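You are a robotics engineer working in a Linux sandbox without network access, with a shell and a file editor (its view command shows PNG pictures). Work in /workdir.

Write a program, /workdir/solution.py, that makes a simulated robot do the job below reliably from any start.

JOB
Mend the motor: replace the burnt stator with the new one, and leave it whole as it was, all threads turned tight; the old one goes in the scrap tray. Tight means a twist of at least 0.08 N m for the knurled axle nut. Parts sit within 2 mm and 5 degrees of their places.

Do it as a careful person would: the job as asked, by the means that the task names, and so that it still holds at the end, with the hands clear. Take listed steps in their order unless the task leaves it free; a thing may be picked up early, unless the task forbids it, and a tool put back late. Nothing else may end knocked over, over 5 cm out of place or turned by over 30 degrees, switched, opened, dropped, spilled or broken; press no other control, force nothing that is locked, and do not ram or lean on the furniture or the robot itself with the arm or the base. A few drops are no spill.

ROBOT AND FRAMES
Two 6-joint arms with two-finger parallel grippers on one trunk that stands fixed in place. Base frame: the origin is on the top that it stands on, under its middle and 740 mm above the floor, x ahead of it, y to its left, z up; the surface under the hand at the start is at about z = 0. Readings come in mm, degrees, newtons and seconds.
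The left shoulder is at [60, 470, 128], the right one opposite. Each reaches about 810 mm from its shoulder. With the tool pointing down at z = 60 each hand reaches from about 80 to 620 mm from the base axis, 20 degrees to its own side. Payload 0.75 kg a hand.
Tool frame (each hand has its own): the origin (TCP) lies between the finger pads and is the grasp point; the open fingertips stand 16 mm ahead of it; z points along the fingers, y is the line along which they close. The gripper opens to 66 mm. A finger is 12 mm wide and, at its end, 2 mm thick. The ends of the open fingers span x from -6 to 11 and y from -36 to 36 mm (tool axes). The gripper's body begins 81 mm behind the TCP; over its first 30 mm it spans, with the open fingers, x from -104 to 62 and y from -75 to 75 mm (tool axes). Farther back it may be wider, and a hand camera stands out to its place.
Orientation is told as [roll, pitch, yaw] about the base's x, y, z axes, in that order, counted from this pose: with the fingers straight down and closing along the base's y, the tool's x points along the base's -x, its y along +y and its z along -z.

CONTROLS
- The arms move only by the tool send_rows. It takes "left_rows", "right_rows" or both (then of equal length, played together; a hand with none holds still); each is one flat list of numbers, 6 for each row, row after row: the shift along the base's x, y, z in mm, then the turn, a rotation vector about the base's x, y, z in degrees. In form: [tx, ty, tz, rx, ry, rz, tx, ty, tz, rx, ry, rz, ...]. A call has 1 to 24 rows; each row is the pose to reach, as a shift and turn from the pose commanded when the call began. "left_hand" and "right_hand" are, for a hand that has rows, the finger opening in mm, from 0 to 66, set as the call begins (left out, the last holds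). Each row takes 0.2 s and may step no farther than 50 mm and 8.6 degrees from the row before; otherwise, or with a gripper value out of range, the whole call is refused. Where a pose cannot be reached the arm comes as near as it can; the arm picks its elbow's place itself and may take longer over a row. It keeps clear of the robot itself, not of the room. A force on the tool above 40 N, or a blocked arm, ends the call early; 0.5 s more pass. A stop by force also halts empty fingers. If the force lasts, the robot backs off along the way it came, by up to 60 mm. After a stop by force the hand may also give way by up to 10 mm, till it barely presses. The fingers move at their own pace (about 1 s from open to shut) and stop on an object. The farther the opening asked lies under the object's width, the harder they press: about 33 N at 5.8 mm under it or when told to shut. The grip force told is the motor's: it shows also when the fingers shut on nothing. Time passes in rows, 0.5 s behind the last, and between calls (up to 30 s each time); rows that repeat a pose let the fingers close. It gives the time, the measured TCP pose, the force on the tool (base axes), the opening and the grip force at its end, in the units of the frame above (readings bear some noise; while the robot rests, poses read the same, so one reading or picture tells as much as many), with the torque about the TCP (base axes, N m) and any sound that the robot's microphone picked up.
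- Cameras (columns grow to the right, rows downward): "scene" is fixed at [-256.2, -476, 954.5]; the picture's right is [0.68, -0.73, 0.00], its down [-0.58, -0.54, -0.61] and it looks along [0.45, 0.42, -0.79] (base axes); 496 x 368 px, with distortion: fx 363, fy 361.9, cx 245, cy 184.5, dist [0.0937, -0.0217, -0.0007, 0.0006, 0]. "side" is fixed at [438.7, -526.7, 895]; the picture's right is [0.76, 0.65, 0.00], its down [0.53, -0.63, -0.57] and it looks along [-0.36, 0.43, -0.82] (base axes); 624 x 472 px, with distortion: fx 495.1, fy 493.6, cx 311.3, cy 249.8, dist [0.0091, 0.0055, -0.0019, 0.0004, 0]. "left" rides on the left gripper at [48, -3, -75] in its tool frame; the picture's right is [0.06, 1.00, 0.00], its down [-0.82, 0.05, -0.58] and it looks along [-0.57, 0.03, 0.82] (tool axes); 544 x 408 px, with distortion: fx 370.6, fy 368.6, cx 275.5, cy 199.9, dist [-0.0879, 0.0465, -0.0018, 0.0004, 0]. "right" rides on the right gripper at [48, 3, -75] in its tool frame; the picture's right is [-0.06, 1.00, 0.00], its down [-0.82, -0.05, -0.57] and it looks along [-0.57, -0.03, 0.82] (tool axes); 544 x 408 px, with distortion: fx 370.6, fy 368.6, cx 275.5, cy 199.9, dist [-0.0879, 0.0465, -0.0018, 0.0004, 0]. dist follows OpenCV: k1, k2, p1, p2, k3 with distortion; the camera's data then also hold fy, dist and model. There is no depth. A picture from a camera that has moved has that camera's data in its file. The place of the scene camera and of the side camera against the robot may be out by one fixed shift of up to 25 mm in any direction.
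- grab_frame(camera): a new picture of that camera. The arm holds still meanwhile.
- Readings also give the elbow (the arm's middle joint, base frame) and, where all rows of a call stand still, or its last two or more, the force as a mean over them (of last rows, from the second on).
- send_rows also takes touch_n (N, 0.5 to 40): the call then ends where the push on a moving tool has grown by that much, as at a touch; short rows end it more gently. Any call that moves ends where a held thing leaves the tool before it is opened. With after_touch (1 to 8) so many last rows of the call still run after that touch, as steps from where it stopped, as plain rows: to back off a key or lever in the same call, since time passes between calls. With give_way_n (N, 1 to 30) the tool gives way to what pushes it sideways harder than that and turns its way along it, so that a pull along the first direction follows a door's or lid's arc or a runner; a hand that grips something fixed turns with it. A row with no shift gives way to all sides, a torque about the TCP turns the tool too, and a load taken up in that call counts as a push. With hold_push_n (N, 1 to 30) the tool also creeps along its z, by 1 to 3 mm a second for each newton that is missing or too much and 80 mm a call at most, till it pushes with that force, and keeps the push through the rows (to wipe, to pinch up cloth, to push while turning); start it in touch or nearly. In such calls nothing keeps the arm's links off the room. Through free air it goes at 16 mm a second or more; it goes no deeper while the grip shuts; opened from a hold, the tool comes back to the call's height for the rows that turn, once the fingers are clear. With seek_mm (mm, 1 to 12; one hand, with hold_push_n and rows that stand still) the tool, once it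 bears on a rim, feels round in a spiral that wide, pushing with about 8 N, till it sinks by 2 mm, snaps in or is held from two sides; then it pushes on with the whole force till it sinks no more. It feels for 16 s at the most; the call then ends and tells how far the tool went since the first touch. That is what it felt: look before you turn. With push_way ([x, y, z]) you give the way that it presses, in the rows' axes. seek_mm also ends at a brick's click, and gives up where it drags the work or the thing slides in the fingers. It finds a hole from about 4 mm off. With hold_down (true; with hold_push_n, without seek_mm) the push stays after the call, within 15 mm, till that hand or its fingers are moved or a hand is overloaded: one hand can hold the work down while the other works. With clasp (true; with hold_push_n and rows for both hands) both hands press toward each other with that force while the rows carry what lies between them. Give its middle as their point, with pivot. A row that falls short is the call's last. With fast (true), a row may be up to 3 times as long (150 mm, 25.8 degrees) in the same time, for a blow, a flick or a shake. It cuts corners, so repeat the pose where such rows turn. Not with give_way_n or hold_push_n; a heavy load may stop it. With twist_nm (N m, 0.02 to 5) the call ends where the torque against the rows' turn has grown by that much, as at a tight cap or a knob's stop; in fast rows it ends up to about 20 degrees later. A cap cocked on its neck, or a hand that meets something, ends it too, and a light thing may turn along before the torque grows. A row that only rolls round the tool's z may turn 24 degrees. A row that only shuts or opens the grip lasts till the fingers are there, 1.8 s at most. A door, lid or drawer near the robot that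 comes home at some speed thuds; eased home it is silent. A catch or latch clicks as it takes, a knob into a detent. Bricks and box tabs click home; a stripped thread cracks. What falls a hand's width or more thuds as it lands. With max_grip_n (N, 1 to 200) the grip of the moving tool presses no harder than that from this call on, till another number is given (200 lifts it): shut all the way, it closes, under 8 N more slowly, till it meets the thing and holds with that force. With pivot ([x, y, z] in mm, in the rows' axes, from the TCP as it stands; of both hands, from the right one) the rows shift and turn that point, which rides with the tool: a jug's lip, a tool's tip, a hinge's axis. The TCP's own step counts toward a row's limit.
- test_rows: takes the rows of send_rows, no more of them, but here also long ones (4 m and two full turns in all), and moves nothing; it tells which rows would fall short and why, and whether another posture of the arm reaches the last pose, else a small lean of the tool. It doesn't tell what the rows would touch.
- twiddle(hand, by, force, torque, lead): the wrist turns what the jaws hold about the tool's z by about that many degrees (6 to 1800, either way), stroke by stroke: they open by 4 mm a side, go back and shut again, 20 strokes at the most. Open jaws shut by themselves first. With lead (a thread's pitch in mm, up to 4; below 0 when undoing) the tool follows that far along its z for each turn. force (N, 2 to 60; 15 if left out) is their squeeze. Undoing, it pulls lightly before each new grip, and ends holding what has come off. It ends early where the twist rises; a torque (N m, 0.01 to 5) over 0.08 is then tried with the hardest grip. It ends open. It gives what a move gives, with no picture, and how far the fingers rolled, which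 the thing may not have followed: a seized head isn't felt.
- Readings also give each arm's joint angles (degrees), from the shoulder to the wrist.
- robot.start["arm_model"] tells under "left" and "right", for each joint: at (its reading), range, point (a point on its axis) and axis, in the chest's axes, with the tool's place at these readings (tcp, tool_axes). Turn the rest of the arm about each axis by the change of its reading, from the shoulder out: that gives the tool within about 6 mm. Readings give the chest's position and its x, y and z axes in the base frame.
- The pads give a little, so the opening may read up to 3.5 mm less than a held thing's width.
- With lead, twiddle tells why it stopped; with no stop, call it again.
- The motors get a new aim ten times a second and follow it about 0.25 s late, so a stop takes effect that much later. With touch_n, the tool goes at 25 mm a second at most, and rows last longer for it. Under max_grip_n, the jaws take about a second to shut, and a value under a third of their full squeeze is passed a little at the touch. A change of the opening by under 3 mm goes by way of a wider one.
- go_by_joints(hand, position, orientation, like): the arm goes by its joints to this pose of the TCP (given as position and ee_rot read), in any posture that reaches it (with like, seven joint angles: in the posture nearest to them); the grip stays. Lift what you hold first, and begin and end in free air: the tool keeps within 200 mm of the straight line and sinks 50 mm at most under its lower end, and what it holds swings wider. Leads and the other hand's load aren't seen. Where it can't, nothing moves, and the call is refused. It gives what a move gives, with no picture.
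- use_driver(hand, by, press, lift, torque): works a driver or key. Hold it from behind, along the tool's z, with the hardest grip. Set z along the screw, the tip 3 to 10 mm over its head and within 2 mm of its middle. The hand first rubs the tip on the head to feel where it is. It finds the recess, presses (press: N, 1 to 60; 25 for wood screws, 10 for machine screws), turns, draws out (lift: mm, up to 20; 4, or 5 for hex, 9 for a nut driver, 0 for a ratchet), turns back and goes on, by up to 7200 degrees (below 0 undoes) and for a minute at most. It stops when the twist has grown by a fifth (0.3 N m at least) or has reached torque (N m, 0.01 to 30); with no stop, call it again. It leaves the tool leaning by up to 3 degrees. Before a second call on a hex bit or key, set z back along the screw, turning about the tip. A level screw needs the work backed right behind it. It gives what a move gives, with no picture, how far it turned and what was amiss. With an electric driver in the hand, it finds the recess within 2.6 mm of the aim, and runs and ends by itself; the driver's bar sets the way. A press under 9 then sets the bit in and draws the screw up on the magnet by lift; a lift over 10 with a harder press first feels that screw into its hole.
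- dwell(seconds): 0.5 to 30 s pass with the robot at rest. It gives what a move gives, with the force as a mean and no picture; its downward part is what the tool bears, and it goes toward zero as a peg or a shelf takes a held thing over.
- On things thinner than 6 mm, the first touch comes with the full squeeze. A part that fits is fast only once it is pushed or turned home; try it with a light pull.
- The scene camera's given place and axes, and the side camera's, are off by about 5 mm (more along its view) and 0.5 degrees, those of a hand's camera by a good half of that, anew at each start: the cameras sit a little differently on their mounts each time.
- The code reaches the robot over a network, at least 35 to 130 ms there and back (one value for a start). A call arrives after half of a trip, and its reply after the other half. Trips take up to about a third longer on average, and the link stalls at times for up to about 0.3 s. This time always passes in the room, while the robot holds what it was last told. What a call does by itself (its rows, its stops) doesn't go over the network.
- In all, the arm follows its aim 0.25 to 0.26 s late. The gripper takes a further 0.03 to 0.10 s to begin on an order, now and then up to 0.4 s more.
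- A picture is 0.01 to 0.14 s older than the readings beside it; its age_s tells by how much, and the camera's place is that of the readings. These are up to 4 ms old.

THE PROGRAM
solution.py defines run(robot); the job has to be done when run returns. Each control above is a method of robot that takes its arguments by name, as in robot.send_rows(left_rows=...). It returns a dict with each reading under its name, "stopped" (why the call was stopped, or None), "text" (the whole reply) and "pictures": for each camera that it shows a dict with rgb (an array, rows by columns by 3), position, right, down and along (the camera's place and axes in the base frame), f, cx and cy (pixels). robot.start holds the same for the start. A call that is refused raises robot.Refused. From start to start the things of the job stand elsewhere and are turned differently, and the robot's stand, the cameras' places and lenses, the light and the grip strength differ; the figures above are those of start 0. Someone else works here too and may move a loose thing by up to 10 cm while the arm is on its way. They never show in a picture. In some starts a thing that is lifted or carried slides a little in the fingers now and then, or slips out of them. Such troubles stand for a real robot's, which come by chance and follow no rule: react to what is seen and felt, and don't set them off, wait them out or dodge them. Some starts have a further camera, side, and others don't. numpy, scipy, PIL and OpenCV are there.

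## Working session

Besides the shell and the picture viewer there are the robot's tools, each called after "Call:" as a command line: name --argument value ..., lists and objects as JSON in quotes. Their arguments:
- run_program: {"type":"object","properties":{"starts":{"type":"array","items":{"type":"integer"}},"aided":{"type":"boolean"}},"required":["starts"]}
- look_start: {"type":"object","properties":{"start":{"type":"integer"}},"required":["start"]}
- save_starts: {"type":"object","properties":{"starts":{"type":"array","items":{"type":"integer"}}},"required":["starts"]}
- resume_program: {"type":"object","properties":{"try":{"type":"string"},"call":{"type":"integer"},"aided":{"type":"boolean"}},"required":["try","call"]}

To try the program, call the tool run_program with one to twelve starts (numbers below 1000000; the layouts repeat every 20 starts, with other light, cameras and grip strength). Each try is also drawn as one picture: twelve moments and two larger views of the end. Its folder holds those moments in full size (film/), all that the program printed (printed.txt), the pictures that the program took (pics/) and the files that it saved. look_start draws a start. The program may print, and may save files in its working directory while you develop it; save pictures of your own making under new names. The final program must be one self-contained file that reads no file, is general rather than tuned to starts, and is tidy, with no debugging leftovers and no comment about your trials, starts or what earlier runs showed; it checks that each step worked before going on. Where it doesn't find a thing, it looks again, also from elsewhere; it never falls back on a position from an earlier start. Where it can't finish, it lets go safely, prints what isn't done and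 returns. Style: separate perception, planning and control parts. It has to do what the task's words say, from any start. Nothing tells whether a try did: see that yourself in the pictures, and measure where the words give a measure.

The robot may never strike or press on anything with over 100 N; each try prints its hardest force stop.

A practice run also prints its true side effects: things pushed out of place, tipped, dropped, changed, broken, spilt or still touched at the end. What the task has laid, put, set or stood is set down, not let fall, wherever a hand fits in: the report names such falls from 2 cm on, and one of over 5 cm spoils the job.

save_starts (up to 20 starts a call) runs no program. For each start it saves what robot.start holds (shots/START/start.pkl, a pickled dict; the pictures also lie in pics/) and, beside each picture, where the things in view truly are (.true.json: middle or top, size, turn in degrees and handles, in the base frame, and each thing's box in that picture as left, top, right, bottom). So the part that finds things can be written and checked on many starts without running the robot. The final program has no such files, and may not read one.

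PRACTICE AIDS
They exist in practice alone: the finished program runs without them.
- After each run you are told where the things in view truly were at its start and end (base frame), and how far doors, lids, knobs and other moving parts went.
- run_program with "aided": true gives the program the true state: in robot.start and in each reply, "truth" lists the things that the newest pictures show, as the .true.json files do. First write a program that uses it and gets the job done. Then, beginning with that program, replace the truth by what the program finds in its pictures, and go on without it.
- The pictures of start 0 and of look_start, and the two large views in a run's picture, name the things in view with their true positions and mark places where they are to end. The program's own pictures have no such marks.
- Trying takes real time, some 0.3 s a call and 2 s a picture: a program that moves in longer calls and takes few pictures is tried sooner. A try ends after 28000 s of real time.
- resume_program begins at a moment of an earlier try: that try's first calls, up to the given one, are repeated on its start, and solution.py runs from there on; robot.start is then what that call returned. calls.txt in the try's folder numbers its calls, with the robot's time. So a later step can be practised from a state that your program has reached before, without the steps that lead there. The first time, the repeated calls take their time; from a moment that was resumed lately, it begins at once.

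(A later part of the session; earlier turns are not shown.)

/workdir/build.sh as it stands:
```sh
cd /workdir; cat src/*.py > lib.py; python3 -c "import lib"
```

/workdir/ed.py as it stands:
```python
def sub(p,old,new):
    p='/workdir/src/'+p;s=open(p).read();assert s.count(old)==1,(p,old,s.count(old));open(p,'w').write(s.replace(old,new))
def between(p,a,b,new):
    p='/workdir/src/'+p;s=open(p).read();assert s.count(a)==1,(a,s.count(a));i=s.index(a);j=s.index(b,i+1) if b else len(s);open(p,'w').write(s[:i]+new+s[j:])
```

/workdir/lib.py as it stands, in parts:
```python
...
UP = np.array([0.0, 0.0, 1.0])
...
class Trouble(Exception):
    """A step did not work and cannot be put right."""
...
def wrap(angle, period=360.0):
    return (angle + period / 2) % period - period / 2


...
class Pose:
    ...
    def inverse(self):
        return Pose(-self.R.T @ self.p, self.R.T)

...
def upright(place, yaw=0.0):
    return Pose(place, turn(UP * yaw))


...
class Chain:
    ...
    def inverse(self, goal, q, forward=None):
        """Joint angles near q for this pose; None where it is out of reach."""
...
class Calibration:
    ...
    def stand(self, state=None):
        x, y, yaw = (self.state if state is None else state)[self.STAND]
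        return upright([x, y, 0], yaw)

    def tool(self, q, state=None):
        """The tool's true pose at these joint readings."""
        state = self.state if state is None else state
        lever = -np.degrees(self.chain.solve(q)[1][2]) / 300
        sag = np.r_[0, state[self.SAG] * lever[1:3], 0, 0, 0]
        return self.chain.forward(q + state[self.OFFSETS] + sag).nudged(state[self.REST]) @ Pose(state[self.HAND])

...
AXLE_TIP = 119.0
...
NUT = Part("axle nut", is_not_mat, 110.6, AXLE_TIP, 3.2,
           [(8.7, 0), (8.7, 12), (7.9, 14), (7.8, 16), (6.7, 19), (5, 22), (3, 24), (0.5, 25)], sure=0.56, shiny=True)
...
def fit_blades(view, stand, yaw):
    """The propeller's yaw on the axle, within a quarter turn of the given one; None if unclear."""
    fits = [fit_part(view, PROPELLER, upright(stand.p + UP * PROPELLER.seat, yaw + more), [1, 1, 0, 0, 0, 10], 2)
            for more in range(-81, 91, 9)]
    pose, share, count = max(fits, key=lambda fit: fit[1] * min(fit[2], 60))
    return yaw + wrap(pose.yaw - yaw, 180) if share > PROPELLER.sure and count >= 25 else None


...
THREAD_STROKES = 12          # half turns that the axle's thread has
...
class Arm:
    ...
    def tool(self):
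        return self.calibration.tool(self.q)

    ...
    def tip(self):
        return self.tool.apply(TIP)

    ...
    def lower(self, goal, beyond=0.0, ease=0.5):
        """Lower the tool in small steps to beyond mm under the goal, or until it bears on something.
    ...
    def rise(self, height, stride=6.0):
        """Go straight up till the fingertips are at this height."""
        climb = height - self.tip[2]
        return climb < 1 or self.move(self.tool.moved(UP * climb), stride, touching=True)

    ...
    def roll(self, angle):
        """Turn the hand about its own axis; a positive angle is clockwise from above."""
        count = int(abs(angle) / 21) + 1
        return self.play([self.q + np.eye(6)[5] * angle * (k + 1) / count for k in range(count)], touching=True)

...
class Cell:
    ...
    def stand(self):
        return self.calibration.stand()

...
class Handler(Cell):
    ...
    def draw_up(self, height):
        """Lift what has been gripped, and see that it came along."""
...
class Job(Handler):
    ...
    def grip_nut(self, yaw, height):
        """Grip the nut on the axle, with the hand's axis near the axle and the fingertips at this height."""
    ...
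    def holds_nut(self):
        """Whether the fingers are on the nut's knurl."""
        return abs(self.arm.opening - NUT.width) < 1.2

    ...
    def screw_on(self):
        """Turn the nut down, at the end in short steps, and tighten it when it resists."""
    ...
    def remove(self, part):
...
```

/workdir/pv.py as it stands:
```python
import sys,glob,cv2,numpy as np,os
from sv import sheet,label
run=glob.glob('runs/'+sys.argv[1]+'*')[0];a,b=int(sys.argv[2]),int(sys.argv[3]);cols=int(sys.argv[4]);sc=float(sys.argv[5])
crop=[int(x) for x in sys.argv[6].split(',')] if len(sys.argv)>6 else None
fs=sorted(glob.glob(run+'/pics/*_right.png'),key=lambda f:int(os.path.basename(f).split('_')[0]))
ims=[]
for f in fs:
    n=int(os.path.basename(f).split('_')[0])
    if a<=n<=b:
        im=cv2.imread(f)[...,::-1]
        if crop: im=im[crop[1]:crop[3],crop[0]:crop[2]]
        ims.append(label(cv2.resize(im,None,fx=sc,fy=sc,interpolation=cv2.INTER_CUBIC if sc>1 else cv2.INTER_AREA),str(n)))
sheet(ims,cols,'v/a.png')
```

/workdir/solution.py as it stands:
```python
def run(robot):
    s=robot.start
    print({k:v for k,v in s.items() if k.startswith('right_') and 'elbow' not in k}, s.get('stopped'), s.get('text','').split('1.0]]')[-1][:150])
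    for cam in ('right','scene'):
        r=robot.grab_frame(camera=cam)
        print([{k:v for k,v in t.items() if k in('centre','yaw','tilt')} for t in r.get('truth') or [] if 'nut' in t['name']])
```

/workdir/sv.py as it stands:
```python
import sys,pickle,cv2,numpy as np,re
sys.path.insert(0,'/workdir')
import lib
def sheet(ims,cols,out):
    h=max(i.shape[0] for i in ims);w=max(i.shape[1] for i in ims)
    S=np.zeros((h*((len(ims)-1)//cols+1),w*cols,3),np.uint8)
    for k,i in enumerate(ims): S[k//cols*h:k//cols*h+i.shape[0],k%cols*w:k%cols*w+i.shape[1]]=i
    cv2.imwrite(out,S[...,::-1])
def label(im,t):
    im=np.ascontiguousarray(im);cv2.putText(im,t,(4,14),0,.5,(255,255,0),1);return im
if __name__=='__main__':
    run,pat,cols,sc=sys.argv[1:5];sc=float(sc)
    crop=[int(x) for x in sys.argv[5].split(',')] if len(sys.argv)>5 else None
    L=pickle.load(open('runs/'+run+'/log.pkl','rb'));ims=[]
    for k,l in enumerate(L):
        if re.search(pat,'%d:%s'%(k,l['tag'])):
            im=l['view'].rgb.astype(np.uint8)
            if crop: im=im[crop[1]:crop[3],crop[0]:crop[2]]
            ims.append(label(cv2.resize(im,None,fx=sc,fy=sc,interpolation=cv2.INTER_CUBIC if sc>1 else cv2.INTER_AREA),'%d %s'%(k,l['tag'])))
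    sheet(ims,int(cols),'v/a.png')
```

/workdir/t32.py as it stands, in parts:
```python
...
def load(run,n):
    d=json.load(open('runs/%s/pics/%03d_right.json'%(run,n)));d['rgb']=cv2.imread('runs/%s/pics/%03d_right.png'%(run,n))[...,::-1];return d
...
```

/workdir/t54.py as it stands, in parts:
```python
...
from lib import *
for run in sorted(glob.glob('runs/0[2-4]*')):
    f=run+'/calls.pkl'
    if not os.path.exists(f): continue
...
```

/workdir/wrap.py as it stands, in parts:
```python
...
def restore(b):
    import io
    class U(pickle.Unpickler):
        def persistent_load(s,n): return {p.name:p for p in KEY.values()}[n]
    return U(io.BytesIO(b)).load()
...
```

Call:
resume_program --try "048_start137" --call 133 --aided true

```text
start 137: the program ran to its end; ended at 214 s after 2 calls; force stops 0; side effects: mend nut is still touched; picture: runs/051_start137/film.png
truly, at the start (base frame, mm): new stator middle [190.0, -70.0, 10.0], turned 149.0 degrees; purple motor bell middle [108.0, 30.0, 80.0], turned -90.0 degrees; long white propeller middle [108.0, 30.0, 98.0], turned -90.0 degrees; red thrust bearing middle [108.0, 30.0, 107.0], turned -90.0 degrees; knurled axle nut middle [108.0, 30.0, 124.0], turned -90.0 degrees; scrap tray top [136.0, -252.0, 4.0], turned -144.0 degrees; duct tape middle [483.0, 460.0, 24.0], turned -60.0 degrees; scrap tray middle [136.0, -252.0, 12.0], turned -144.0 degrees; ruler middle [513.0, -380.0, 2.0], turned -84.0 degrees; leaflet middle [400.0, 52.0, 133.0], turned -84.0 degrees
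truly, at the end (base frame, mm): new stator middle [190.0, -70.0, 10.0], turned 149.0 degrees; purple motor bell middle [108.0, 30.0, 80.0], turned -90.0 degrees; long white propeller middle [108.0, 30.0, 98.0], turned -90.0 degrees; red thrust bearing middle [108.0, 30.0, 107.0], turned -90.0 degrees; knurled axle nut middle [110.0, 29.0, 132.0], turned -105.0 degrees; burnt stator middle [108.0, 30.0, 76.0], turned -90.0 degrees; scrap tray top [136.0, -252.0, 4.0], turned -144.0 degrees; duct tape middle [483.0, 460.0, 24.0], turned -60.0 degrees; leaflet middle [400.0, 52.0, 133.0], turned -84.0 degrees; scrap tray middle [136.0, -252.0, 12.0], turned -144.0 degrees
{'right_position': [111.5, 24.6, 140.1], 'right_ee_rot': [-0.1, -1.7, -178.4], 'right_force': [0.4, 1.3, -5.4], 'right_torque': [0.17, -0.08, -0.01], 'right_grip_width': 16.4, 'right_grip_force': 32.8, 'right_joint angles': [83.4, 29.2, 0.0, 64.9, 1.7, 86.0, -98.3]} None 
[{'centre': [110.0, 29.0, 131.0], 'yaw': -105.0, 'tilt': 2}]
[{'centre': [110.0, 29.0, 132.0], 'yaw': -105.0, 'tilt': 2}]
```

Call:
resume_program --try "048_start137" --call 134 --aided true

```text
start 137: the program ran to its end; ended at 215 s after 2 calls; force stops 0; side effects: mend nut is still touched; picture: runs/052_start137/film.png
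truly, at the start (base frame, mm): new stator middle [190.0, -70.0, 10.0], turned 149.0 degrees; purple motor bell middle [108.0, 30.0, 80.0], turned -90.0 degrees; long white propeller middle [108.0, 30.0, 98.0], turned -90.0 degrees; red thrust bearing middle [108.0, 30.0, 107.0], turned -90.0 degrees; knurled axle nut middle [108.0, 30.0, 124.0], turned -90.0 degrees; scrap tray top [136.0, -252.0, 4.0], turned -144.0 degrees; duct tape middle [483.0, 460.0, 24.0], turned -60.0 degrees; scrap tray middle [136.0, -252.0, 12.0], turned -144.0 degrees; ruler middle [513.0, -380.0, 2.0], turned -84.0 degrees; leaflet middle [400.0, 52.0, 133.0], turned -84.0 degrees
truly, at the end (base frame, mm): new stator middle [190.0, -70.0, 10.0], turned 149.0 degrees; purple motor bell middle [108.0, 30.0, 80.0], turned -90.0 degrees; long white propeller middle [108.0, 30.0, 98.0], turned -90.0 degrees; red thrust bearing middle [108.0, 30.0, 107.0], turned -90.0 degrees; knurled axle nut middle [110.0, 29.0, 135.0], turned -105.0 degrees; burnt stator middle [108.0, 30.0, 76.0], turned -90.0 degrees; scrap tray top [136.0, -252.0, 4.0], turned -144.0 degrees; duct tape middle [483.0, 460.0, 24.0], turned -60.0 degrees; leaflet middle [400.0, 52.0, 133.0], turned -84.0 degrees; scrap tray middle [136.0, -252.0, 12.0], turned -144.0 degrees
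{'right_position': [111.4, 23.9, 143.1], 'right_ee_rot': [-0.1, -1.7, -178.4], 'right_force': [0.3, -0.1, -6.6], 'right_torque': [0.3, -0.1, -0.01], 'right_grip_width': 16.4, 'right_grip_force': 32.8, 'right_joint angles': [83.4, 29.0, 0.0, 64.6, 1.7, 86.5, -98.3]} None 
[{'centre': [110.0, 29.0, 134.0], 'yaw': -105.0, 'tilt': 2}]
[{'centre': [110.0, 29.0, 135.0], 'yaw': -105.0, 'tilt': 2}]
```

```bash
cd /workdir && cat > t55.py <<'EOF'
import pickle,glob,numpy as np,os
from lib import *
for run in sorted(glob.glob('runs/0[2-4]*')):
    f=run+'/calls.pkl'
    if not os.path.exists(f): continue
    try: L=[c for c in pickle.load(open(f,'rb')) if c['tip'] is not None]
    except Exception as e: continue
    out='';k=0
    for a,c in zip(L,L[1:]):
        if c['where'].endswith('unscrew/roll'): k+=1
        if c['where'].endswith('unscrew/rise/move'):
            if a['where'].endswith('unscrew/roll'): out+=' |%d@%.0f'%(k,a['tip'][2])
            out+=' %.1f/%.0f'%(c['tip'][2]-a['tip'][2],c['reply']['right_force'][2])
            if abs(c['reply']['right_grip_width']-16.7)>1.2: out+='x'
    if out: print(run[5:].replace('start',''),out)
EOF
python3 t55.py
```

```text
022_31  |1@116 1.5/-20 |2@115 0.7/-19 |3@117 0.4/-20 |4@117 0.1/-14 |5@116 0.2/-21 |6@118 1.7/-22 |7@115 3.6/-19 2.5/-21 |8@118 0.1/-16 |9@119 0.1/-19 |10@120 0.1/-17 |11@119 1.0/-20 |12@121 0.2/-18 |13@118 5.8/-6 5.8/-6
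023_31  |1@115 2.8/-22 |2@115 2.3/-19 |3@115 0.1/-15 |4@117 0.9/-19 |5@117 0.1/-17 |6@118 0.7/-18 |7@117 3.3/-19 |8@116 0.1/-16 |9@117 0.1/-16 |10@117 2.4/-20 |11@119 1.0/-20 |12@120 2.9/-19 |13@118 5.8/-6 6.0/-6
024_40  |1@114 0.3/-21 |2@116 0.9/-25 |3@115 1.5/-19 |4@117 2.1/-24 |5@117 1.3/-22 |6@118 0.1/-24 |7@118 0.1/-20 |8@118 0.1/-24 |9@118 0.1/-15 |10@118 1.7/-24 |11@117 0.3/-24 |12@120 0.4/-24 |13@120 3.3/-5 6.5/-7
024_41  |1@114 3.9/-20 |2@116 2.4/-20 |3@114 2.4/-19 |4@117 2.0/-22 |5@117 0.9/-16 |6@118 4.2/-16 |7@118 1.9/-19 |8@116 2.4/-20 |9@118 2.7/-20 |10@116 0.4/-26 |11@118 5.5/-20 |12@118 2.6/-20 |13@121 6.0/-8 9.1/-7
024_42  |1@114 1.2/-18 |2@115 2.1/-20 |3@115 2.0/-22 |4@117 1.4/-22 |5@118 2.3/-19 |6@118 3.4/-22 |7@118 0.8/-22 |8@119 1.1/-14 |9@120 0.4/-18 |10@117 3.9/-21 |11@120 0.7/-19 |12@119 1.5/-18 |13@120 7.7/-5 9.2/-6
024_43  |1@116 2.7/-19 |2@115 3.1/-18 |3@114 6.8/-18 |4@116 0.1/-18 |5@117 0.4/-15 |6@116 2.2/-18 |7@118 1.0/-13 |8@118 2.2/-19 |9@115 0.1/-18 |10@118 4.3/-19 |11@119 2.2/-15 |12@118 0.9/-19 |13@119 2.1/-5 |14@120 5.1/-7 8.3/-6
024_44  |1@115 0.7/-23 |2@115 0.1/-19 |3@115 0.1/-23 |4@115 0.9/-25 |5@116 -0.0/-13 |6@117 -0.0/-14 |7@118 -0.0/-8 |8@118 0.1/-22 |9@116 -0.0/-11 |10@120 0.1/-22 |11@119 0.1/-14 |12@120 0.1/-24 |13@119 2.9/-7 4.6/-7 |14@121 3.2/-8 5.6/-6
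024_45  |1@115 1.2/-20 |2@117 0.9/-20 |3@117 0.1/-18 |4@115 1.5/-16 |5@116 1.3/-18 |6@116 0.8/-12 |7@117 0.1/-20 |8@120 1.7/-21 |9@117 1.5/-18 |10@119 1.1/-20 |11@117 0.1/-14 |12@119 0.1/-17 |13@119 3.8/-2 6.0/-8
025_44  |1@116 1.3/-26 |2@118 0.1/-24 |3@117 -0.0/-7 |4@115 0.1/-16 |5@117 0.3/-24 |6@120 -0.0/-25 |7@119 0.1/-26 |8@117 0.1/-25 |9@118 0.1/-21 |10@117 0.1/-9 |11@117 -0.0/-14 |12@116 0.1/-24 |13@114 7.2/-1 7.0/-1
025_46  |1@114 2.6/-21 |2@117 1.3/-23 |3@113 2.4/-23 |4@116 2.4/-24 |5@116 0.4/-23 |6@115 2.0/-19 |7@117 0.4/-22 |8@117 1.1/-24 |9@118 1.5/-9 |10@117 2.0/-21 |11@119 0.4/-18 |12@119 1.3/-19 |13@119 6.7/-6 7.5/-7
025_47  |1@114 1.7/-22 |2@116 1.2/-22 |3@115 0.5/-22 |4@117 0.1/-20 |5@117 0.1/-19 |6@115 1.3/-22 |7@117 0.9/-22 |8@119 0.5/-19 |9@120 0.2/-18 |10@119 0.1/-21 |11@120 0.1/-22 |12@121 0.1/-22 |13@121 2.8/-8 5.6/-7
025_48  |1@114 0.8/-18 |2@115 3.3/-18 |3@116 1.7/-18 |4@116 2.8/-17 |5@118 2.8/-18 |6@116 3.2/-18 |7@118 0.2/-19 |8@118 2.8/-17 |9@116 -0.2/-16 |10@120 2.4/-19 |11@118 2.3/-19 |12@121 3.4/-18 |13@119 4.7/-7 6.6/-6
025_49  |1@115 6.0/-21 |2@114 5.7/-20 |3@116 6.9/-22 |4@127 12.3/2x 13.0/-6x |5@110 -0.2/-2 |6@114 0.0/-4 |7@116 0.1/0 |8@118 -0.1/0 |9@117 0.0/-0 |10@119 -0.0/1 |11@118 -0.0/-1 |12@119 -0.1/-3 |13@117 0.3/1 |14@120 4.6/2 5.4/-3
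025_51  |1@115 0.3/-20 |2@116 2.4/-18 |3@116 1.2/-19 |4@116 1.9/-16 |5@117 0.2/-19 |6@117 0.2/-18 |7@118 0.1/-17 |8@118 0.1/-15 |9@118 0.7/-20 |10@120 0.7/-14 |11@116 0.7/-22 |12@121 0.1/-19 |13@119 3.8/-7 5.6/-7
025_52  |1@115 0.1/-25 |2@118 0.1/-23 |3@116 0.0/-22 |4@116 0.1/-24 |5@116 0.1/-23 |6@115 0.0/-20 |7@118 0.1/-24 |8@117 0.4/-23 |9@117 -0.0/-8 |10@120 1.0/-19 |11@118 0.0/2 |12@119 -0.0/-9 |13@119 1.9/-7 |14@121 1.6/-6 |15@120 0.4/-4 |16@120 5.7/-8 7.6/-8
025_53  |1@112 0.2/-24 |2@114 0.1/-23 |3@115 0.1/-16 |4@116 0.1/-24 |5@116 2.6/-24 |6@116 0.3/-24 |7@116 -0.0/-17 |8@117 0.1/-20 |9@119 0.0/-19 |10@119 0.2/-23 |11@119 0.3/-25 |12@119 0.1/-24 |13@119 2.9/-8 5.2/-8
025_54  |1@113 0.2/-26 |2@115 0.2/-21 |3@115 0.4/-26 |4@115 0.1/-20 |5@117 0.2/-22 |6@117 0.1/-26 |7@117 0.1/-15 |8@117 0.3/-26 |9@120 0.1/-19 |10@120 0.1/-23 |11@120 0.1/-25 |12@116 0.1/-19 |13@120 2.4/-7 4.4/-8 |14@120 6.8/-6x 9.3/-7x |15@115 9.2/-6 11.1/-7
025_55  |1@106 0.5/-17 |2@115 0.0/-18 |3@115 -0.0/-17 |4@116 -0.1/-11 |5@116 0.1/-19 |6@116 -0.0/-19 |7@116 0.7/-20 |8@119 2.1/-20 |9@116 0.1/-18 |10@116 0.0/-18 |11@118 0.1/-21 |12@121 0.0/-15 |13@120 3.9/-8 8.2/-8
025_56  |1@115 3.1/-8x 1.5/-4x
026_60  |9@119 0.5/-26 |10@118 1.8/-18 |11@119 1.7/-24 |12@120 1.5/-21 |13@121 8.4/-6 9.0/-6
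026_61  |9@119 1.9/-23 |10@120 1.8/-24 |11@120 2.8/-23 |12@118 1.2/-17 |13@120 6.3/-6 8.3/-6
026_62  |9@119 4.8/-17 |10@119 5.9/-16 |11@118 3.5/-18 |12@119 5.8/-17 |13@120 7.1/-7 12.0/-5
026_63  |9@118 3.2/-24 |10@117 4.7/-21 |11@119 3.3/-13 |12@118 2.5/-24 |13@121 10.9/-7 14.7/-7
026_64  |9@119 1.9/-14 |10@117 1.3/-24 |11@120 1.4/-24 |12@120 2.3/-25 |13@120 2.6/-6 6.1/-7
026_65  |9@118 1.1/-17 |10@119 5.5/-13 |11@119 4.6/-21 |12@118 3.1/-21 |13@120 6.9/-7 11.7/-7
026_66  |9@119 3.5/-21 |10@117 4.3/-21 |11@118 3.4/-21 |12@119 4.9/-21 |13@120 8.6/-6 9.7/-6
026_67  |9@119 1.9/-25 |10@117 1.9/-25 |11@120 2.1/-24 |12@118 3.0/-24 |13@119 8.7/-6 8.4/-7
026_68  |9@119 3.6/-21 |10@117 1.2/-17 |11@119 3.1/-23 |12@118 5.2/-23 |13@120 7.2/-6 8.9/-7
026_69  |9@119 3.3/-22 |10@118 5.2/-20 |11@117 5.2/-20 |12@117 3.9/-21 |13@121 9.2/-6 13.6/-6
026_70  |9@120 0.3/-27 |10@118 0.4/-26 |11@119 0.1/-19 |12@122 1.8/-26 |13@120 4.8/-7 7.6/-6
026_76  |9@117 6.2/-20 |10@118 7.8/-19 |11@118 6.4/-18 |12@119 5.7/-19 |13@120 8.0/-6 10.1/-8
028_74  |9@119 0.2/-20 |10@119 0.1/-17 |11@118 0.1/-13 |12@119 0.7/-17 |13@120 3.3/-7 4.9/-8
028_78  |9@117 2.3/-24 |10@119 3.6/-23 |11@120 1.3/-23 |12@120 5.0/-8 7.9/-7
028_81  |9@118 1.9/-18 |10@119 4.1/-19 |11@118 3.8/-18 |12@119 2.5/-19 |13@122 6.0/-6 8.7/-8
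028_82  |9@119 5.4/-21 |10@117 3.7/-22 |11@119 4.9/-22 |12@118 4.5/-22 |13@123 10.2/-6 14.0/-5
029_84  |9@118 3.3/-21 |10@120 5.8/-18x |11@117 3.8/-19 |12@120 4.0/-22 |13@119 5.9/-7 7.6/-8
029_85  |9@118 1.6/-26 |10@117 0.5/-26 |11@118 2.2/-26 |12@118 0.2/-24 |13@121 6.7/-7 9.0/-7
029_86  |9@118 4.4/-20 |10@120 3.3/-20 |11@118 4.4/-20 |12@119 4.3/-19 |13@119 5.4/-6 7.2/-6
029_87  |9@118 2.1/-23 |10@118 2.6/-23 |11@120 2.7/-24 |12@118 2.5/-25 |13@120 8.8/-7 10.1/-6
029_88  |9@118 3.4/-24 |10@119 3.5/-24 |11@119 3.4/-24 |12@119 3.9/-25 |13@118 8.0/-6 10.6/-5
029_89  |9@117 2.5/-20 |10@118 3.9/-21 |11@118 2.6/-21 |12@121 3.0/-21 |13@120 6.5/-6 11.0/-6
029_90  |9@119 2.4/-24 |10@117 1.9/-17 |11@119 2.0/-25 |12@118 2.0/-21 |13@119 7.6/-7 10.5/-7
029_91  |9@118 2.7/-23 |10@120 2.1/-24 |11@119 1.4/-23 |12@119 2.5/-23 |13@120 4.9/-7 7.8/-7
029_93  |9@120 1.5/-18 |10@117 1.5/-18 |11@120 4.0/-19 |12@118 0.4/-19 |13@120 5.8/-8 7.4/-8
029_94  |9@119 5.5/-21 |10@119 3.5/-21 |11@120 3.0/-18 |12@119 4.3/-14 |13@119 7.4/-7 9.3/-6
029_98  |9@119 3.5/-22 |10@118 3.8/-22 |11@119 3.7/-23 |12@118 4.7/-22 |13@121 7.2/-6 10.9/-7
031_0  |9@118 0.4/-19 |10@119 2.2/-22 |11@119 2.0/-22 |12@119 1.4/-23 |13@119 5.6/-6 9.1/-7
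031_10  |9@118 1.5/-20 |10@119 1.1/-27 |11@119 0.5/-20 |12@119 0.5/-21 |13@121 7.6/-6 8.0/-7
031_13  |9@117 1.8/-14 |10@117 3.5/-22 |11@120 4.4/-23 |12@121 3.7/-22 |13@120 6.4/-8 8.0/-7
031_5  |9@119 4.2/-23 |10@120 3.3/-18 |11@118 1.6/-21 |12@119 5.3/-22 |13@120 4.5/-8 7.6/-8
034_0  |9@118 1.9/-23 |10@120 2.3/-22 |11@119 1.4/-20 |12@119 1.5/-22 |13@121 5.9/-7 8.7/-7
034_1  |9@117 2.6/-25 |10@117 1.5/-18 |11@118 2.7/-25 |12@119 3.7/-25 |13@120 6.4/-7 7.0/-7
034_10  |9@119 1.2/-27 |10@119 0.9/-26 |11@119 0.5/-21 |12@118 0.9/-21 |13@121 8.1/-7 11.4/-7
034_11  |9@118 3.5/-22 |10@120 3.5/-22 |11@118 4.2/-21 |12@120 5.3/-22 |13@119 7.9/-5 10.2/-6
034_2  |9@120 2.9/-25 |10@118 1.8/-25 |11@120 0.9/-20 |12@118 3.4/-26 |13@125 16.8/-5 13.4/-6
034_3  |9@119 2.3/-26 |10@118 3.1/-26 |11@118 1.4/-20 |12@118 3.7/-26 |13@121 11.3/-7 14.1/-7
034_5  |9@118 4.2/-23 |10@120 5.0/-23 |11@119 1.4/-19 |12@118 2.6/-22 |13@120 9.9/-6 12.0/-7
034_6  |9@117 0.2/-18 |10@120 4.0/-16 |11@119 0.2/-16 |12@118 0.1/-17 |13@120 3.8/-6 5.6/-6
034_7  |9@119 2.8/-21 |10@120 1.6/-22 |11@119 1.4/-21 |12@120 1.8/-22 |13@120 4.6/-7 6.8/-6
034_9  |9@119 8.9/-9x |10@119 1.6/-22 |11@119 1.9/-22 |12@120 2.4/-22 |13@120 4.5/-6 7.4/-6
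035_1  |9@119 0.9/-17 |10@120 0.9/-21 |11@118 0.8/-23 |12@119 2.4/-24 |13@121 5.9/-6 8.1/-6
035_10  |9@118 2.6/-26 |10@118 1.9/-26 |11@119 0.9/-26 |12@118 0.8/-24 |13@119 7.9/-7 11.8/-8
035_3  |9@118 1.2/-25 |10@118 1.5/-26 |11@120 1.6/-26 |12@117 1.6/-22 |13@119 9.5/-6 10.3/-7
035_5  |9@118 4.4/-19 |10@119 4.8/-22 |11@119 4.8/-23 |12@120 1.8/-23 |13@118 4.9/-7 7.4/-7
035_6  |9@119 3.2/-14 |10@117 3.9/-19 |11@120 2.9/-12 |12@119 0.1/-15 |13@121 3.6/-7 5.4/-6
035_7  |9@118 2.9/-22 |10@118 3.1/-22 |11@118 2.6/-22 |12@120 2.4/-21 |13@119 5.4/-6 6.4/-7
043_114  |9@119 0.1/-16 |10@118 1.1/-25 |11@120 0.2/-22 |12@121 1.6/-22 |13@118 2.8/-7 7.8/-7
046_129  |9@118 1.9/-17 |10@116 0.0/-18 |11@120 1.1/-11 |12@118 1.1/-12 |13@119 2.5/-6 5.4/-6 |14@119 3.7/-7 5.0/-6
049_137  |9@119 2.5/-23 |10@119 3.6/-24 |11@119 2.4/-11 |12@120 4.3/-14 |13@118 6.7/-6 12.2/-7
```

```bash
cd /workdir && python3 - <<'EOF'
from ed import *
f='g_job.py'
between(f,'    def unscrew(self):','    def screw_on(self):','''    def pull_nut(self):
        """Pull lightly at the gripped nut; True if it comes along. If it resists, the hand goes back down."""
        arm, start = self.arm, self.arm.tool
        for climb in (6, 8, 10, 12):
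            arm.rise(arm.tip[2] + climb)
            if not self.holds_nut():
                return False
            if arm.force[2] < -12:
                break
            if arm.tool.p[2] > start.p[2] + 8:
                return True
        arm.lower(start, beyond=2)
        return False

    def unscrew(self):
        """Turn the nut, half a turn at a time, until a light pull lifts it off."""
        arm = self.arm
        for _ in range(30):
            self.grip_nut(0, min(114.5 + 0.4 * self.strokes, 119.5))
            start = arm.tool
            arm.roll(-180)
            self.strokes += 1
            if self.strokes >= THREAD_STROKES - 3 and self.holds_nut() and self.pull_nut():
                self.held, self.width = NUT, NUT.width
                self.hold = start.inverse() @ upright(self.stand.p + UP * (AXLE_TIP - 2.7))
                self.motor.remove(NUT)
                self.draw_up(145)
                return
        raise Trouble("the axle nut does not come off")

''')
EOF
sh build.sh; grep -n grab runs/048_start144/calls.txt | tail -6 | tr '\n' ';'; tail -1 runs/048_start144/calls.txt
cat > peek.py <<'EOF'
def run(robot):
    s=robot.start
    print({k:v for k,v in s.items() if k.startswith('right_') and 'elbow' not in k and 'joint' not in k}, s.get('stopped'))
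    r=robot.grab_frame(camera='right')
    print([(t['name'][:8],t['centre'],t['yaw'],t['tilt']) for t in r.get('truth') or [] if 'centre' in t and t['centre'][2]>60 and 'leaf' not in t['name']])
EOF
cp peek.py solution.py; grep -n "def fit_blades" -A32 lib.py
```

```text
478:478 571.6 s grab_frame;485:485 579.1 s grab_frame;489:489 585.3 s grab_frame;491:491 586.7 s grab_frame;508:508 605.4 s grab_frame;512:512 610.5 s grab_frame;616 763.7 s send_rows
652:def fit_blades(view, stand, yaw):
653-    """The propeller's yaw on the axle, within a quarter turn of the given one; None if unclear."""
654-    fits = [fit_part(view, PROPELLER, upright(stand.p + UP * PROPELLER.seat, yaw + more), [1, 1, 0, 0, 0, 10], 2)
655-            for more in range(-81, 91, 9)]
656-    pose, share, count = max(fits, key=lambda fit: fit[1] * min(fit[2], 60))
657-    return yaw + wrap(pose.yaw - yaw, 180) if share > PROPELLER.sure and count >= 25 else None
658-
659-
660-def find_domes(view, z):
661-    """The places on the level z where a view shows the nut's dome with mat all around it.
662-
663-    The nut mirrors the mat, and only the top of its dome is plainly greyer.
664-    """
665-    scale = view.scale(view.on_level([[view.width / 2, view.height / 3]], z)[0])
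666-    green = cv2.GaussianBlur(greenness(view.rgb), (0, 0), 2.2 * scale)
667-    rows, columns = np.nonzero((green == minimum_filter(green, int(12 * scale) + 1)) & (green < 0.11) & ~view.blocked)
668-    disc = np.concatenate([circle(r, 6 * r) for r in range(1, 8)])
669-    for place in view.on_level(np.c_[columns, rows], z) if len(rows) else []:
670-        pixels = view.project(place + np.r_[circle(13), circle(19), circle(25)])
671-        beside = np.linalg.norm((view.on_level(pixels, z - DOME) - place)[:, :2], axis=1) > 13
672-        ring = view.colours(pixels)[view.shows(pixels) & beside]
673-        mat = np.median(greenness(ring)) if len(ring) >= 30 else 0
674-        if mat < 0.1 or np.mean(greenness(ring) > 0.55 * mat) < 0.95:
675-            continue
676-        for _ in range(3):
677-            weights = np.clip(0.85 - greenness(view.colours(view.project(place + disc))) / mat, 0.001, 0.6)
678-            place = place + weights @ disc / weights.sum()
679-        top = view.colours(view.project(place + disc[:36])).mean(0)
680-        if -0.15 < greenness(top) / mat < 0.4 and top.min() > 0.78 * top.max() and top.mean() > 0.9 * np.median(ring):
681-            yield place
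682-
683-
684-def fit_standing(view, part, guess, search):
```

Call:
resume_program --try "048_start144" --call 512 --aided true

```text
start 144: the program ran to its end; ended at 611 s after 1 calls; force stops 0; side effects: none; picture: runs/053_start144/film.png
truly, at the start (base frame, mm): new stator middle [197.0, -103.0, 10.0], turned 152.0 degrees; purple motor bell middle [158.0, 30.0, 80.0], turned -90.0 degrees; long white propeller middle [158.0, 30.0, 98.0], turned -90.0 degrees; red thrust bearing middle [158.0, 30.0, 107.0], turned -90.0 degrees; knurled axle nut middle [158.0, 30.0, 124.0], turned -90.0 degrees; scrap tray top [179.0, -254.0, 4.0], turned -80.0 degrees; scrap tray middle [179.0, -254.0, 12.0], turned -80.0 degrees; duct tape middle [533.0, 460.0, 24.0], turned -60.0 degrees
truly, at the end (base frame, mm): new stator middle [158.0, 30.0, 76.0], turned 79.0 degrees; purple motor bell middle [158.0, 30.0, 80.0], turned -15.0 degrees; long white propeller middle [158.0, 30.0, 98.0], turned -95.0 degrees; red thrust bearing middle [158.0, 30.0, 107.0], turned -105.0 degrees; knurled axle nut middle [158.0, 30.0, 128.0], turned -121.0 degrees; burnt stator middle [179.0, -250.0, 14.0], turned -139.0 degrees; scrap tray top [179.0, -254.0, 4.0], turned -80.0 degrees; leaflet middle [387.0, 87.0, 133.0], turned -96.0 degrees; scrap tray middle [179.0, -254.0, 12.0], turned -80.0 degrees; duct tape middle [533.0, 460.0, 24.0], turned -60.0 degrees
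{'right_position': [151.3, 45.0, 154.8], 'right_ee_rot': [-2.6, -2.4, 88.2], 'right_force': [3.8, 22.7, 3.8], 'right_torque': [-0.26, -0.04, -0.01], 'right_grip_width': 28.1, 'right_grip_force': 0.0} None
[('new stat', [158.0, 30.0, 76.0], 79.0, 0), ('purple m', [158.0, 30.0, 80.0], -15.0, 0), ('long whi', [158.0, 30.0, 98.0], -95.0, 0), ('red thru', [158.0, 30.0, 107.0], -105.0, 0), ('knurled ', [158.0, 30.0, 128.0], -121.0, 0)]
```

Call:
resume_program --try "048_start144" --call 585 --aided true

```text
start 144: the program ran to its end; ended at 726 s after 1 calls; force stops 0; side effects: mend nut is still touched; picture: runs/054_start144/film.png
truly, at the start (base frame, mm): new stator middle [197.0, -103.0, 10.0], turned 152.0 degrees; purple motor bell middle [158.0, 30.0, 80.0], turned -90.0 degrees; long white propeller middle [158.0, 30.0, 98.0], turned -90.0 degrees; red thrust bearing middle [158.0, 30.0, 107.0], turned -90.0 degrees; knurled axle nut middle [158.0, 30.0, 124.0], turned -90.0 degrees; scrap tray top [179.0, -254.0, 4.0], turned -80.0 degrees; scrap tray middle [179.0, -254.0, 12.0], turned -80.0 degrees; duct tape middle [533.0, 460.0, 24.0], turned -60.0 degrees
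truly, at the end (base frame, mm): new stator middle [158.0, 30.0, 76.0], turned 79.0 degrees; purple motor bell middle [158.0, 30.0, 80.0], turned -15.0 degrees; long white propeller middle [158.0, 30.0, 98.0], turned -95.0 degrees; red thrust bearing middle [158.0, 30.0, 107.0], turned -105.0 degrees; knurled axle nut middle [158.0, 30.0, 124.0], turned 156.0 degrees; burnt stator middle [179.0, -250.0, 14.0], turned -139.0 degrees; scrap tray top [179.0, -254.0, 4.0], turned -80.0 degrees; leaflet middle [387.0, 87.0, 133.0], turned -96.0 degrees; scrap tray middle [179.0, -254.0, 12.0], turned -80.0 degrees; duct tape middle [533.0, 460.0, 24.0], turned -60.0 degrees
{'right_position': [151.5, 43.3, 130.1], 'right_ee_rot': [-3.1, -2.4, 89.6], 'right_force': [-0.9, -9.1, -3.9], 'right_torque': [0.27, 0.02, 0.04], 'right_grip_width': 16.4, 'right_grip_force': 24.8} None
[('new stat', [158.0, 30.0, 76.0], 79.0, 0), ('purple m', [158.0, 30.0, 80.0], -15.0, 0), ('long whi', [158.0, 30.0, 98.0], -95.0, 0), ('red thru', [158.0, 30.0, 107.0], -105.0, 0), ('knurled ', [158.0, 30.0, 124.0], 156.0, 0)]
```

```bash
cd /workdir && python3 pv.py 048_start144 470 700 4 0.8 && sed -n 512,616p runs/048_start144/calls.txt | awk '{printf "%s:%.1f ", $1,$2-p; p=$2}'
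```

```text
512:610.5 513:0.8 514:0.8 515:2.1 516:0.8 517:1.8 518:0.7 519:0.8 520:0.8 521:2.4 522:1.4 523:2.4 524:0.7 525:1.8 526:0.8 527:0.8 528:0.8 529:2.5 530:1.4 531:2.8 532:0.7 533:1.8 534:2.5 535:1.4 536:2.8 537:0.8 538:0.7 539:1.8 540:2.8 541:1.4 542:2.8 543:0.9 544:1.8 545:2.8 546:1.4 547:2.7 548:1.9 549:2.3 550:1.4 551:2.8 552:0.8 553:2.0 554:2.8 555:1.4 556:2.8 557:0.8 558:1.7 559:1.5 560:1.2 561:1.4 562:1.4 563:1.4 564:2.8 565:0.7 566:2.0 567:1.2 568:1.4 569:1.4 570:1.4 571:1.3 572:2.4 573:0.8 574:1.8 575:1.4 576:1.3 577:1.4 578:1.4 579:1.4 580:2.8 581:0.8 582:0.7 583:1.8 584:1.2 585:1.2 586:1.4 587:1.4 588:1.4 589:2.4 590:0.7 591:1.8 592:1.4 593:1.2 594:1.4 595:1.4 596:1.3 597:2.4 598:0.8 599:0.8 600:0.8 601:1.8 602:0.8 603:0.7 604:0.8 605:0.8 606:0.8 607:0.8 608:0.7 609:0.8 610:0.8 611:0.8 612:0.7 613:0.8 614:1.6 615:2.4 616:1.8 
```

View /workdir/v/a.png

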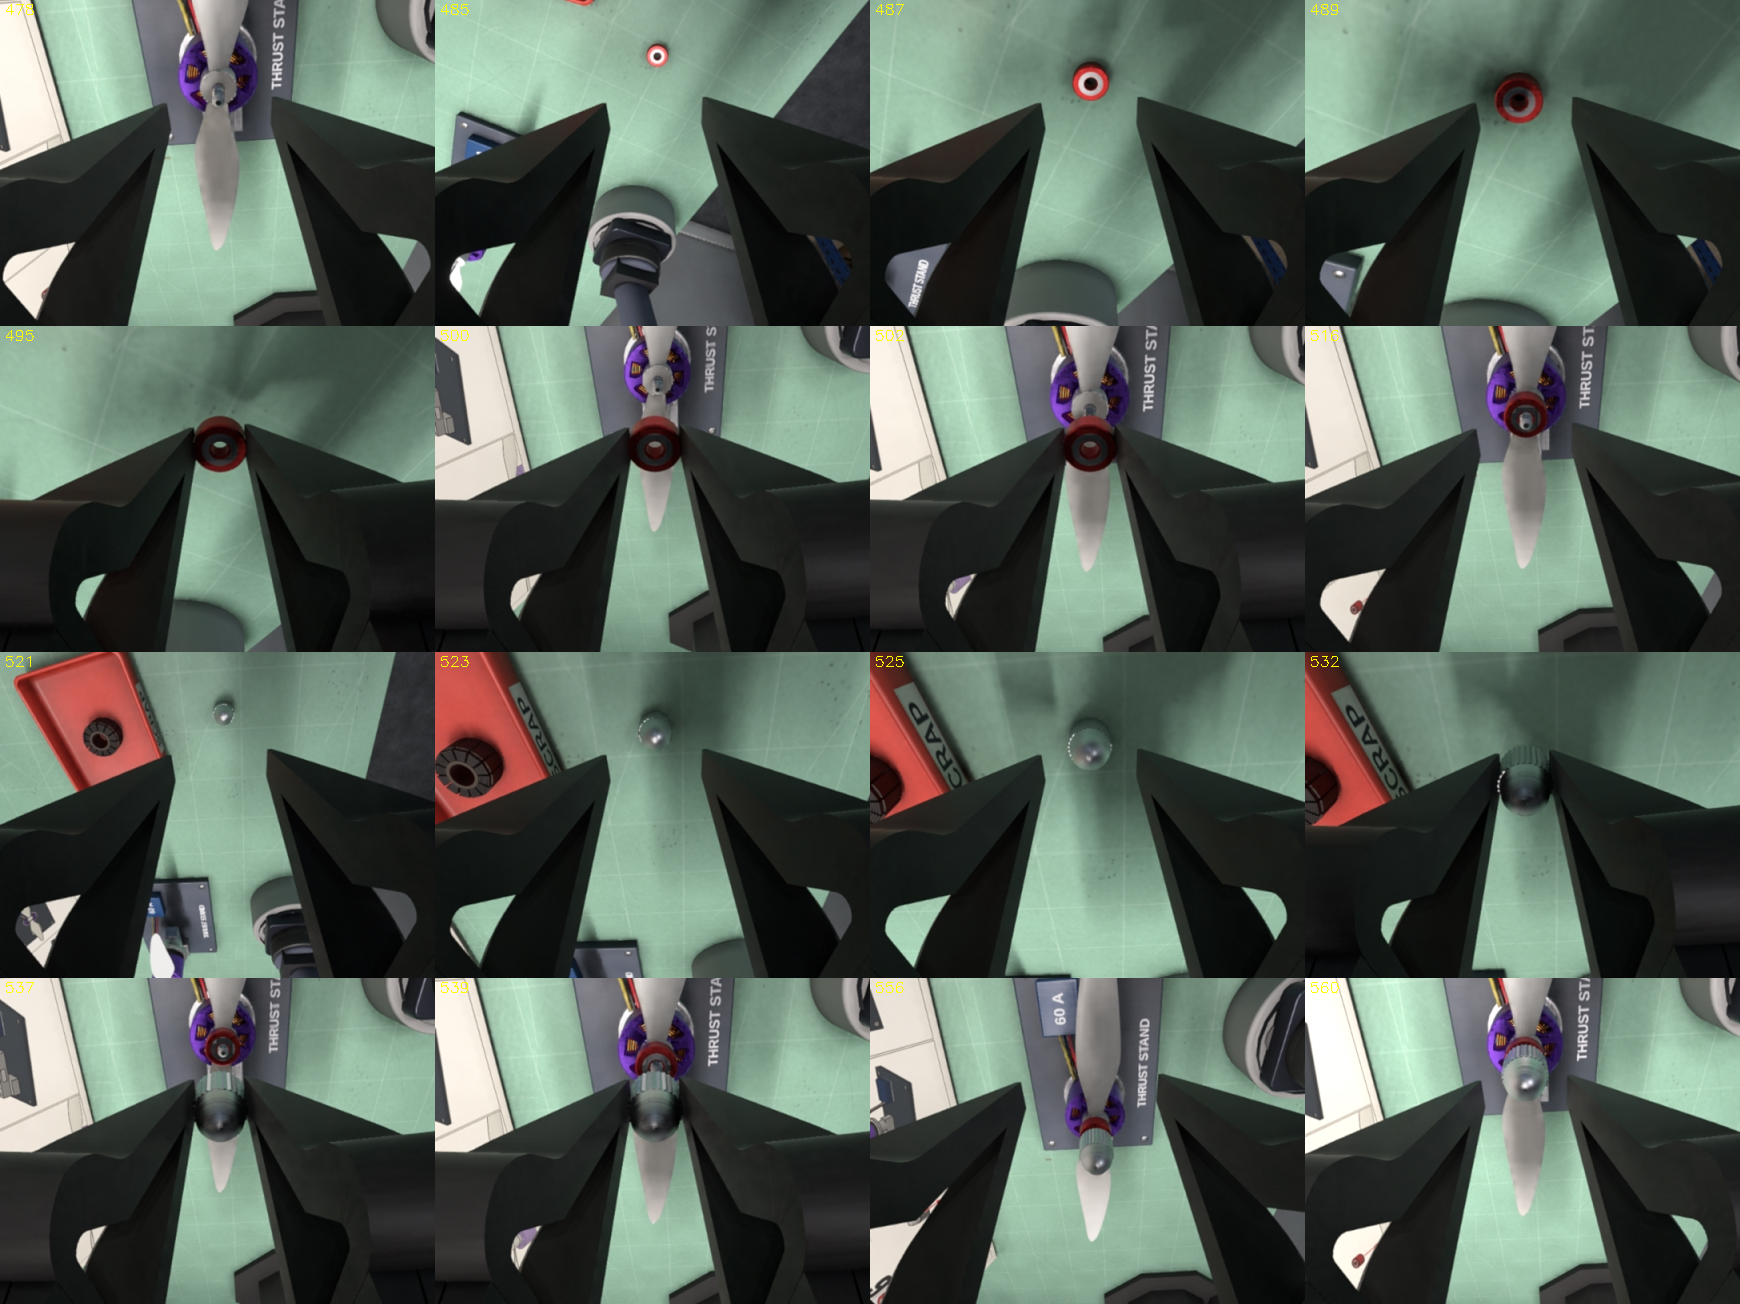

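```bash
cd /workdir && cat > t56.py <<'EOF'
import pickle,glob,numpy as np,os
import wrap as W
from lib import *
for run in sorted(glob.glob('runs/0[2-4]*')):
    if run<'runs/026' or not os.path.exists(run+'/states.pkl'): continue
    try:
        S=pickle.load(open(run+'/states.pkl','rb'));ks=sorted(S)
        if len(ks)<15: continue
        j0,j1=W.restore(S[ks[0]]),W.restore(S[ks[-1]])
        V=pickle.load(open(run+'/log.pkl','rb'))
    except Exception as e: print(run,e);continue
    out=''
    for L in V:
        if 'align_propeller' in L['tag']:
            v=L['view'];v.rgb=v.rgb.astype(np.float32)
            t=[t for t in L['truth'] if t['name'].startswith('long')]
            y=fit_blades(v,L['stand'],j1.blade_yaw)
            out+=' | fit %s stand %.1f true %s'%(y and round(y,1),L['stand'].yaw,t and 90+wrap(t[0]['yaw']-90,180))
    print(run[5:],'blade %.1f stand0 %.1f'%(j0.blade_yaw,j0.stand.yaw),out)
EOF
python3 t56.py; grep -n "class Calibration" -A95 lib.py
```

```text
026_start60 blade 90.0 stand0 89.7 
026_start61 blade 90.0 stand0 89.8 
026_start62 blade 90.1 stand0 90.0 
026_start63 blade 90.2 stand0 90.0 
026_start64 blade 89.9 stand0 89.8 
026_start65 blade 90.0 stand0 89.8 
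026_start66 blade 89.9 stand0 89.7 
026_start67 blade 89.9 stand0 89.7 
026_start68 blade 89.7 stand0 89.3 
026_start69 blade 90.7 stand0 90.7 
026_start70 blade 89.9 stand0 89.6 
026_start76 blade 89.9 stand0 89.6 
028_start74 blade 89.5 stand0 89.4  | fit 89.4 stand 89.6 true 90.0
028_start78 blade 90.8 stand0 90.7 
028_start81 blade 90.1 stand0 89.7  | fit 90.2 stand 89.8 true 90.0
028_start82 blade 90.2 stand0 90.1  | fit 90.1 stand 90.0 true 90.0
029_start84 blade 89.8 stand0 89.6 
029_start85 blade 90.0 stand0 89.8  | fit 90.0 stand 90.0 true 90.0
029_start86 blade 90.0 stand0 89.9  | fit 89.8 stand 89.8 true 90.0
029_start87 blade 89.9 stand0 89.7  | fit None stand 89.7 true 94.0
029_start88 blade 89.9 stand0 89.7  | fit 89.9 stand 89.6 true 90.0
029_start89 blade 90.4 stand0 90.4  | fit 90.4 stand 90.4 true 90.0
029_start90 blade 89.9 stand0 89.7  | fit 89.8 stand 89.7 true 90.0
029_start91 blade 89.4 stand0 89.2  | fit 89.3 stand 89.2 true 90.0
029_start93 blade 89.7 stand0 89.4  | fit 89.9 stand 89.8 true 90.0
029_start94 blade 89.9 stand0 89.7  | fit 90.0 stand 89.7 true 90.0
029_start98 blade 90.9 stand0 90.6  | fit 90.6 stand 90.7 true 90.0
034_start0 blade 89.9 stand0 89.7  | fit 90.2 stand 89.8 true 90.0
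034_start10 blade 89.9 stand0 89.8 
034_start2 blade 90.3 stand0 90.1 
034_start3 blade 90.1 stand0 90.0 
034_start5 blade 90.1 stand0 89.9 
035_start1 blade 90.1 stand0 89.7 
035_start10 blade 89.9 stand0 89.8  | fit 89.7 stand 89.5 true 90.0
035_start3 blade 89.7 stand0 89.6 
035_start5 blade 90.1 stand0 89.9  | fit 90.3 stand 90.0 true 90.0
035_start6 blade 89.8 stand0 89.6 
035_start7 blade 89.9 stand0 89.7 
043_start114 blade 89.2 stand0 89.0  | fit 89.3 stand 89.0 true 90.0
046_start129 blade 90.7 stand0 90.6  | fit 90.9 stand 90.5 true 90.0
373:class Calibration:
374-    """Kalman filter for the errors of one arm's readings and the place of the stand."""
375-
376-    OFFSETS, SAG, STAND = slice(0, 6), slice(6, 8), slice(8, 11)
377-    HAND, CAMERA, REST = slice(11, 14), slice(14, 16), slice(16, 22)
378-    # Spreads of: the joints' offsets, the sag of shoulder and elbow, the stand's x, y and yaw,
379-    # the fingers' shift from the wrist's axis, the camera's tilt on its mount, and a small
380-    # remainder in the tool's pose that is forgotten as the arm travels.
381-    SPREAD = np.array([0.7, 2, 2, 2, 2, 2, 1, 1, 40, 40, 6, 0.6, 0.4, 0.7, 0.35, 0.35,
382-                       0.6, 0.6, 0.8, 0.17, 0.17, 0.2])
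383-
384-    def __init__(self, chain):
385-        self.chain = chain
386-        self.mount = None
387-        self.state = np.zeros(len(self.SPREAD))
388-        self.covariance = np.diag(self.SPREAD ** 2)
389-        self.last_q = None
390-
391-    def stand(self, state=None):
392-        x, y, yaw = (self.state if state is None else state)[self.STAND]
393-        return upright([x, y, 0], yaw)
394-
395-    def tool(self, q, state=None):
396-        """The tool's true pose at these joint readings."""
397-        state = self.state if state is None else state
398-        lever = -np.degrees(self.chain.solve(q)[1][2]) / 300
399-        sag = np.r_[0, state[self.SAG] * lever[1:3], 0, 0, 0]
400-        return self.chain.forward(q + state[self.OFFSETS] + sag).nudged(state[self.REST]) @ Pose(state[self.HAND])
401-
402-    def eye(self, state=None):
403-        """The camera's pose in the tool's frame. A tilt leaves the fingertips where they are seen."""
404-        tilt = turn(np.r_[(self.state if state is None else state)[self.CAMERA], 0])
405-        return Pose(TIP - tilt @ TIP, tilt) @ self.mount
406-
407-    def travel(self, q):
408-        if self.last_q is not None:
409-            keep = np.exp(-np.linalg.norm(q - self.last_q) / 60 - 0.01)
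410-            fade = np.ones(len(self.state))
411-            fade[self.REST] = keep
412-            self.state = self.state * fade
413-            self.covariance = self.covariance * np.outer(fade, fade) + np.diag(self.SPREAD ** 2 * (1 - fade ** 2))
414-        self.last_q = q
415-
416-    def camera(self, view, state):
417-        """The pose of a view's camera in the stand's frame."""
418-        return self.stand(state).inverse() @ self.tool(view.q, state) @ self.eye(state)
419-
420-    def place(self, view):
421-        """Give a hand camera's view its true pose, and mark what the fingers hide."""
422-        tool = self.tool(view.q)
423-        view.pose = tool @ self.eye()
424-        view.blocked = finger_shadow(view, tool, view.opening)
425-
426-    def use_plate(self, view):
427-        """Correct the state by the plate's outline in a view; False if it was not seen."""
428-        self.travel(view.q)
429-        self.place(view)
430-        guess = self.camera(view, self.state)
431-        _, H = jacobian(lambda state: guess.step_to(self.camera(view, state)), self.state)
432-        prior = np.linalg.inv(H @ self.covariance @ H.T)
433-        spread = np.sqrt(np.linalg.inv(prior).diagonal().max())
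434-        x, seen = np.zeros(6), False
435-        for reach in (24, 14, 8, 4, 2) if spread > 4 else (7, 4, 2):
436-            view.pose = guess.nudged(x)
437-            lines = plate_lines(view.pose.p)
438-            pixels, normals = line_normals(view, *lines)
439-            found, edges = find_edges(view, pixels, normals, reach, plate_edge, gap=4)
440-            if found.sum() < 15:
441-                break
442-
443-            def residuals(step):
444-                return ((view.project(lines[0], guess.nudged(step)) - edges) * normals).sum(1)[found]
445-            x, posterior, r = robust_fit(residuals, x, prior, max(reach / 2.5, 0.7), 0.6)
446-        else:
447-            seen = np.mean(np.abs(r) < 0.6) > 0.6
448-        if seen:
449-            gain = self.covariance @ H.T @ prior
450-            self.state = self.state + gain @ x
451-            self.covariance = self.covariance - gain @ (np.linalg.inv(prior) - posterior) @ gain.T
452-        self.place(view)
453-        return seen
454-
455-    def use_axle(self, view, point):
456-        """Correct the state by a point on the motor's axis, as found in a view."""
457-        pixel, J = jacobian(view.project, point)
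458-        noise = J @ np.diag([0.3, 0.3, 0.6]) ** 2 @ J.T
459-        expected, H = jacobian(lambda state: view.project(UP * point[2], self.camera(view, state)), self.state)
460-        weight = np.linalg.inv(H @ self.covariance @ H.T + noise)
461-        if (pixel - expected) @ weight @ (pixel - expected) > 25:
462-            return False
463-        gain = self.covariance @ H.T @ weight
464-        self.state = self.state + gain @ (pixel - expected)
465-        self.covariance = self.covariance - gain @ H @ self.covariance
466-        self.place(view)
467-        return True
468-
```

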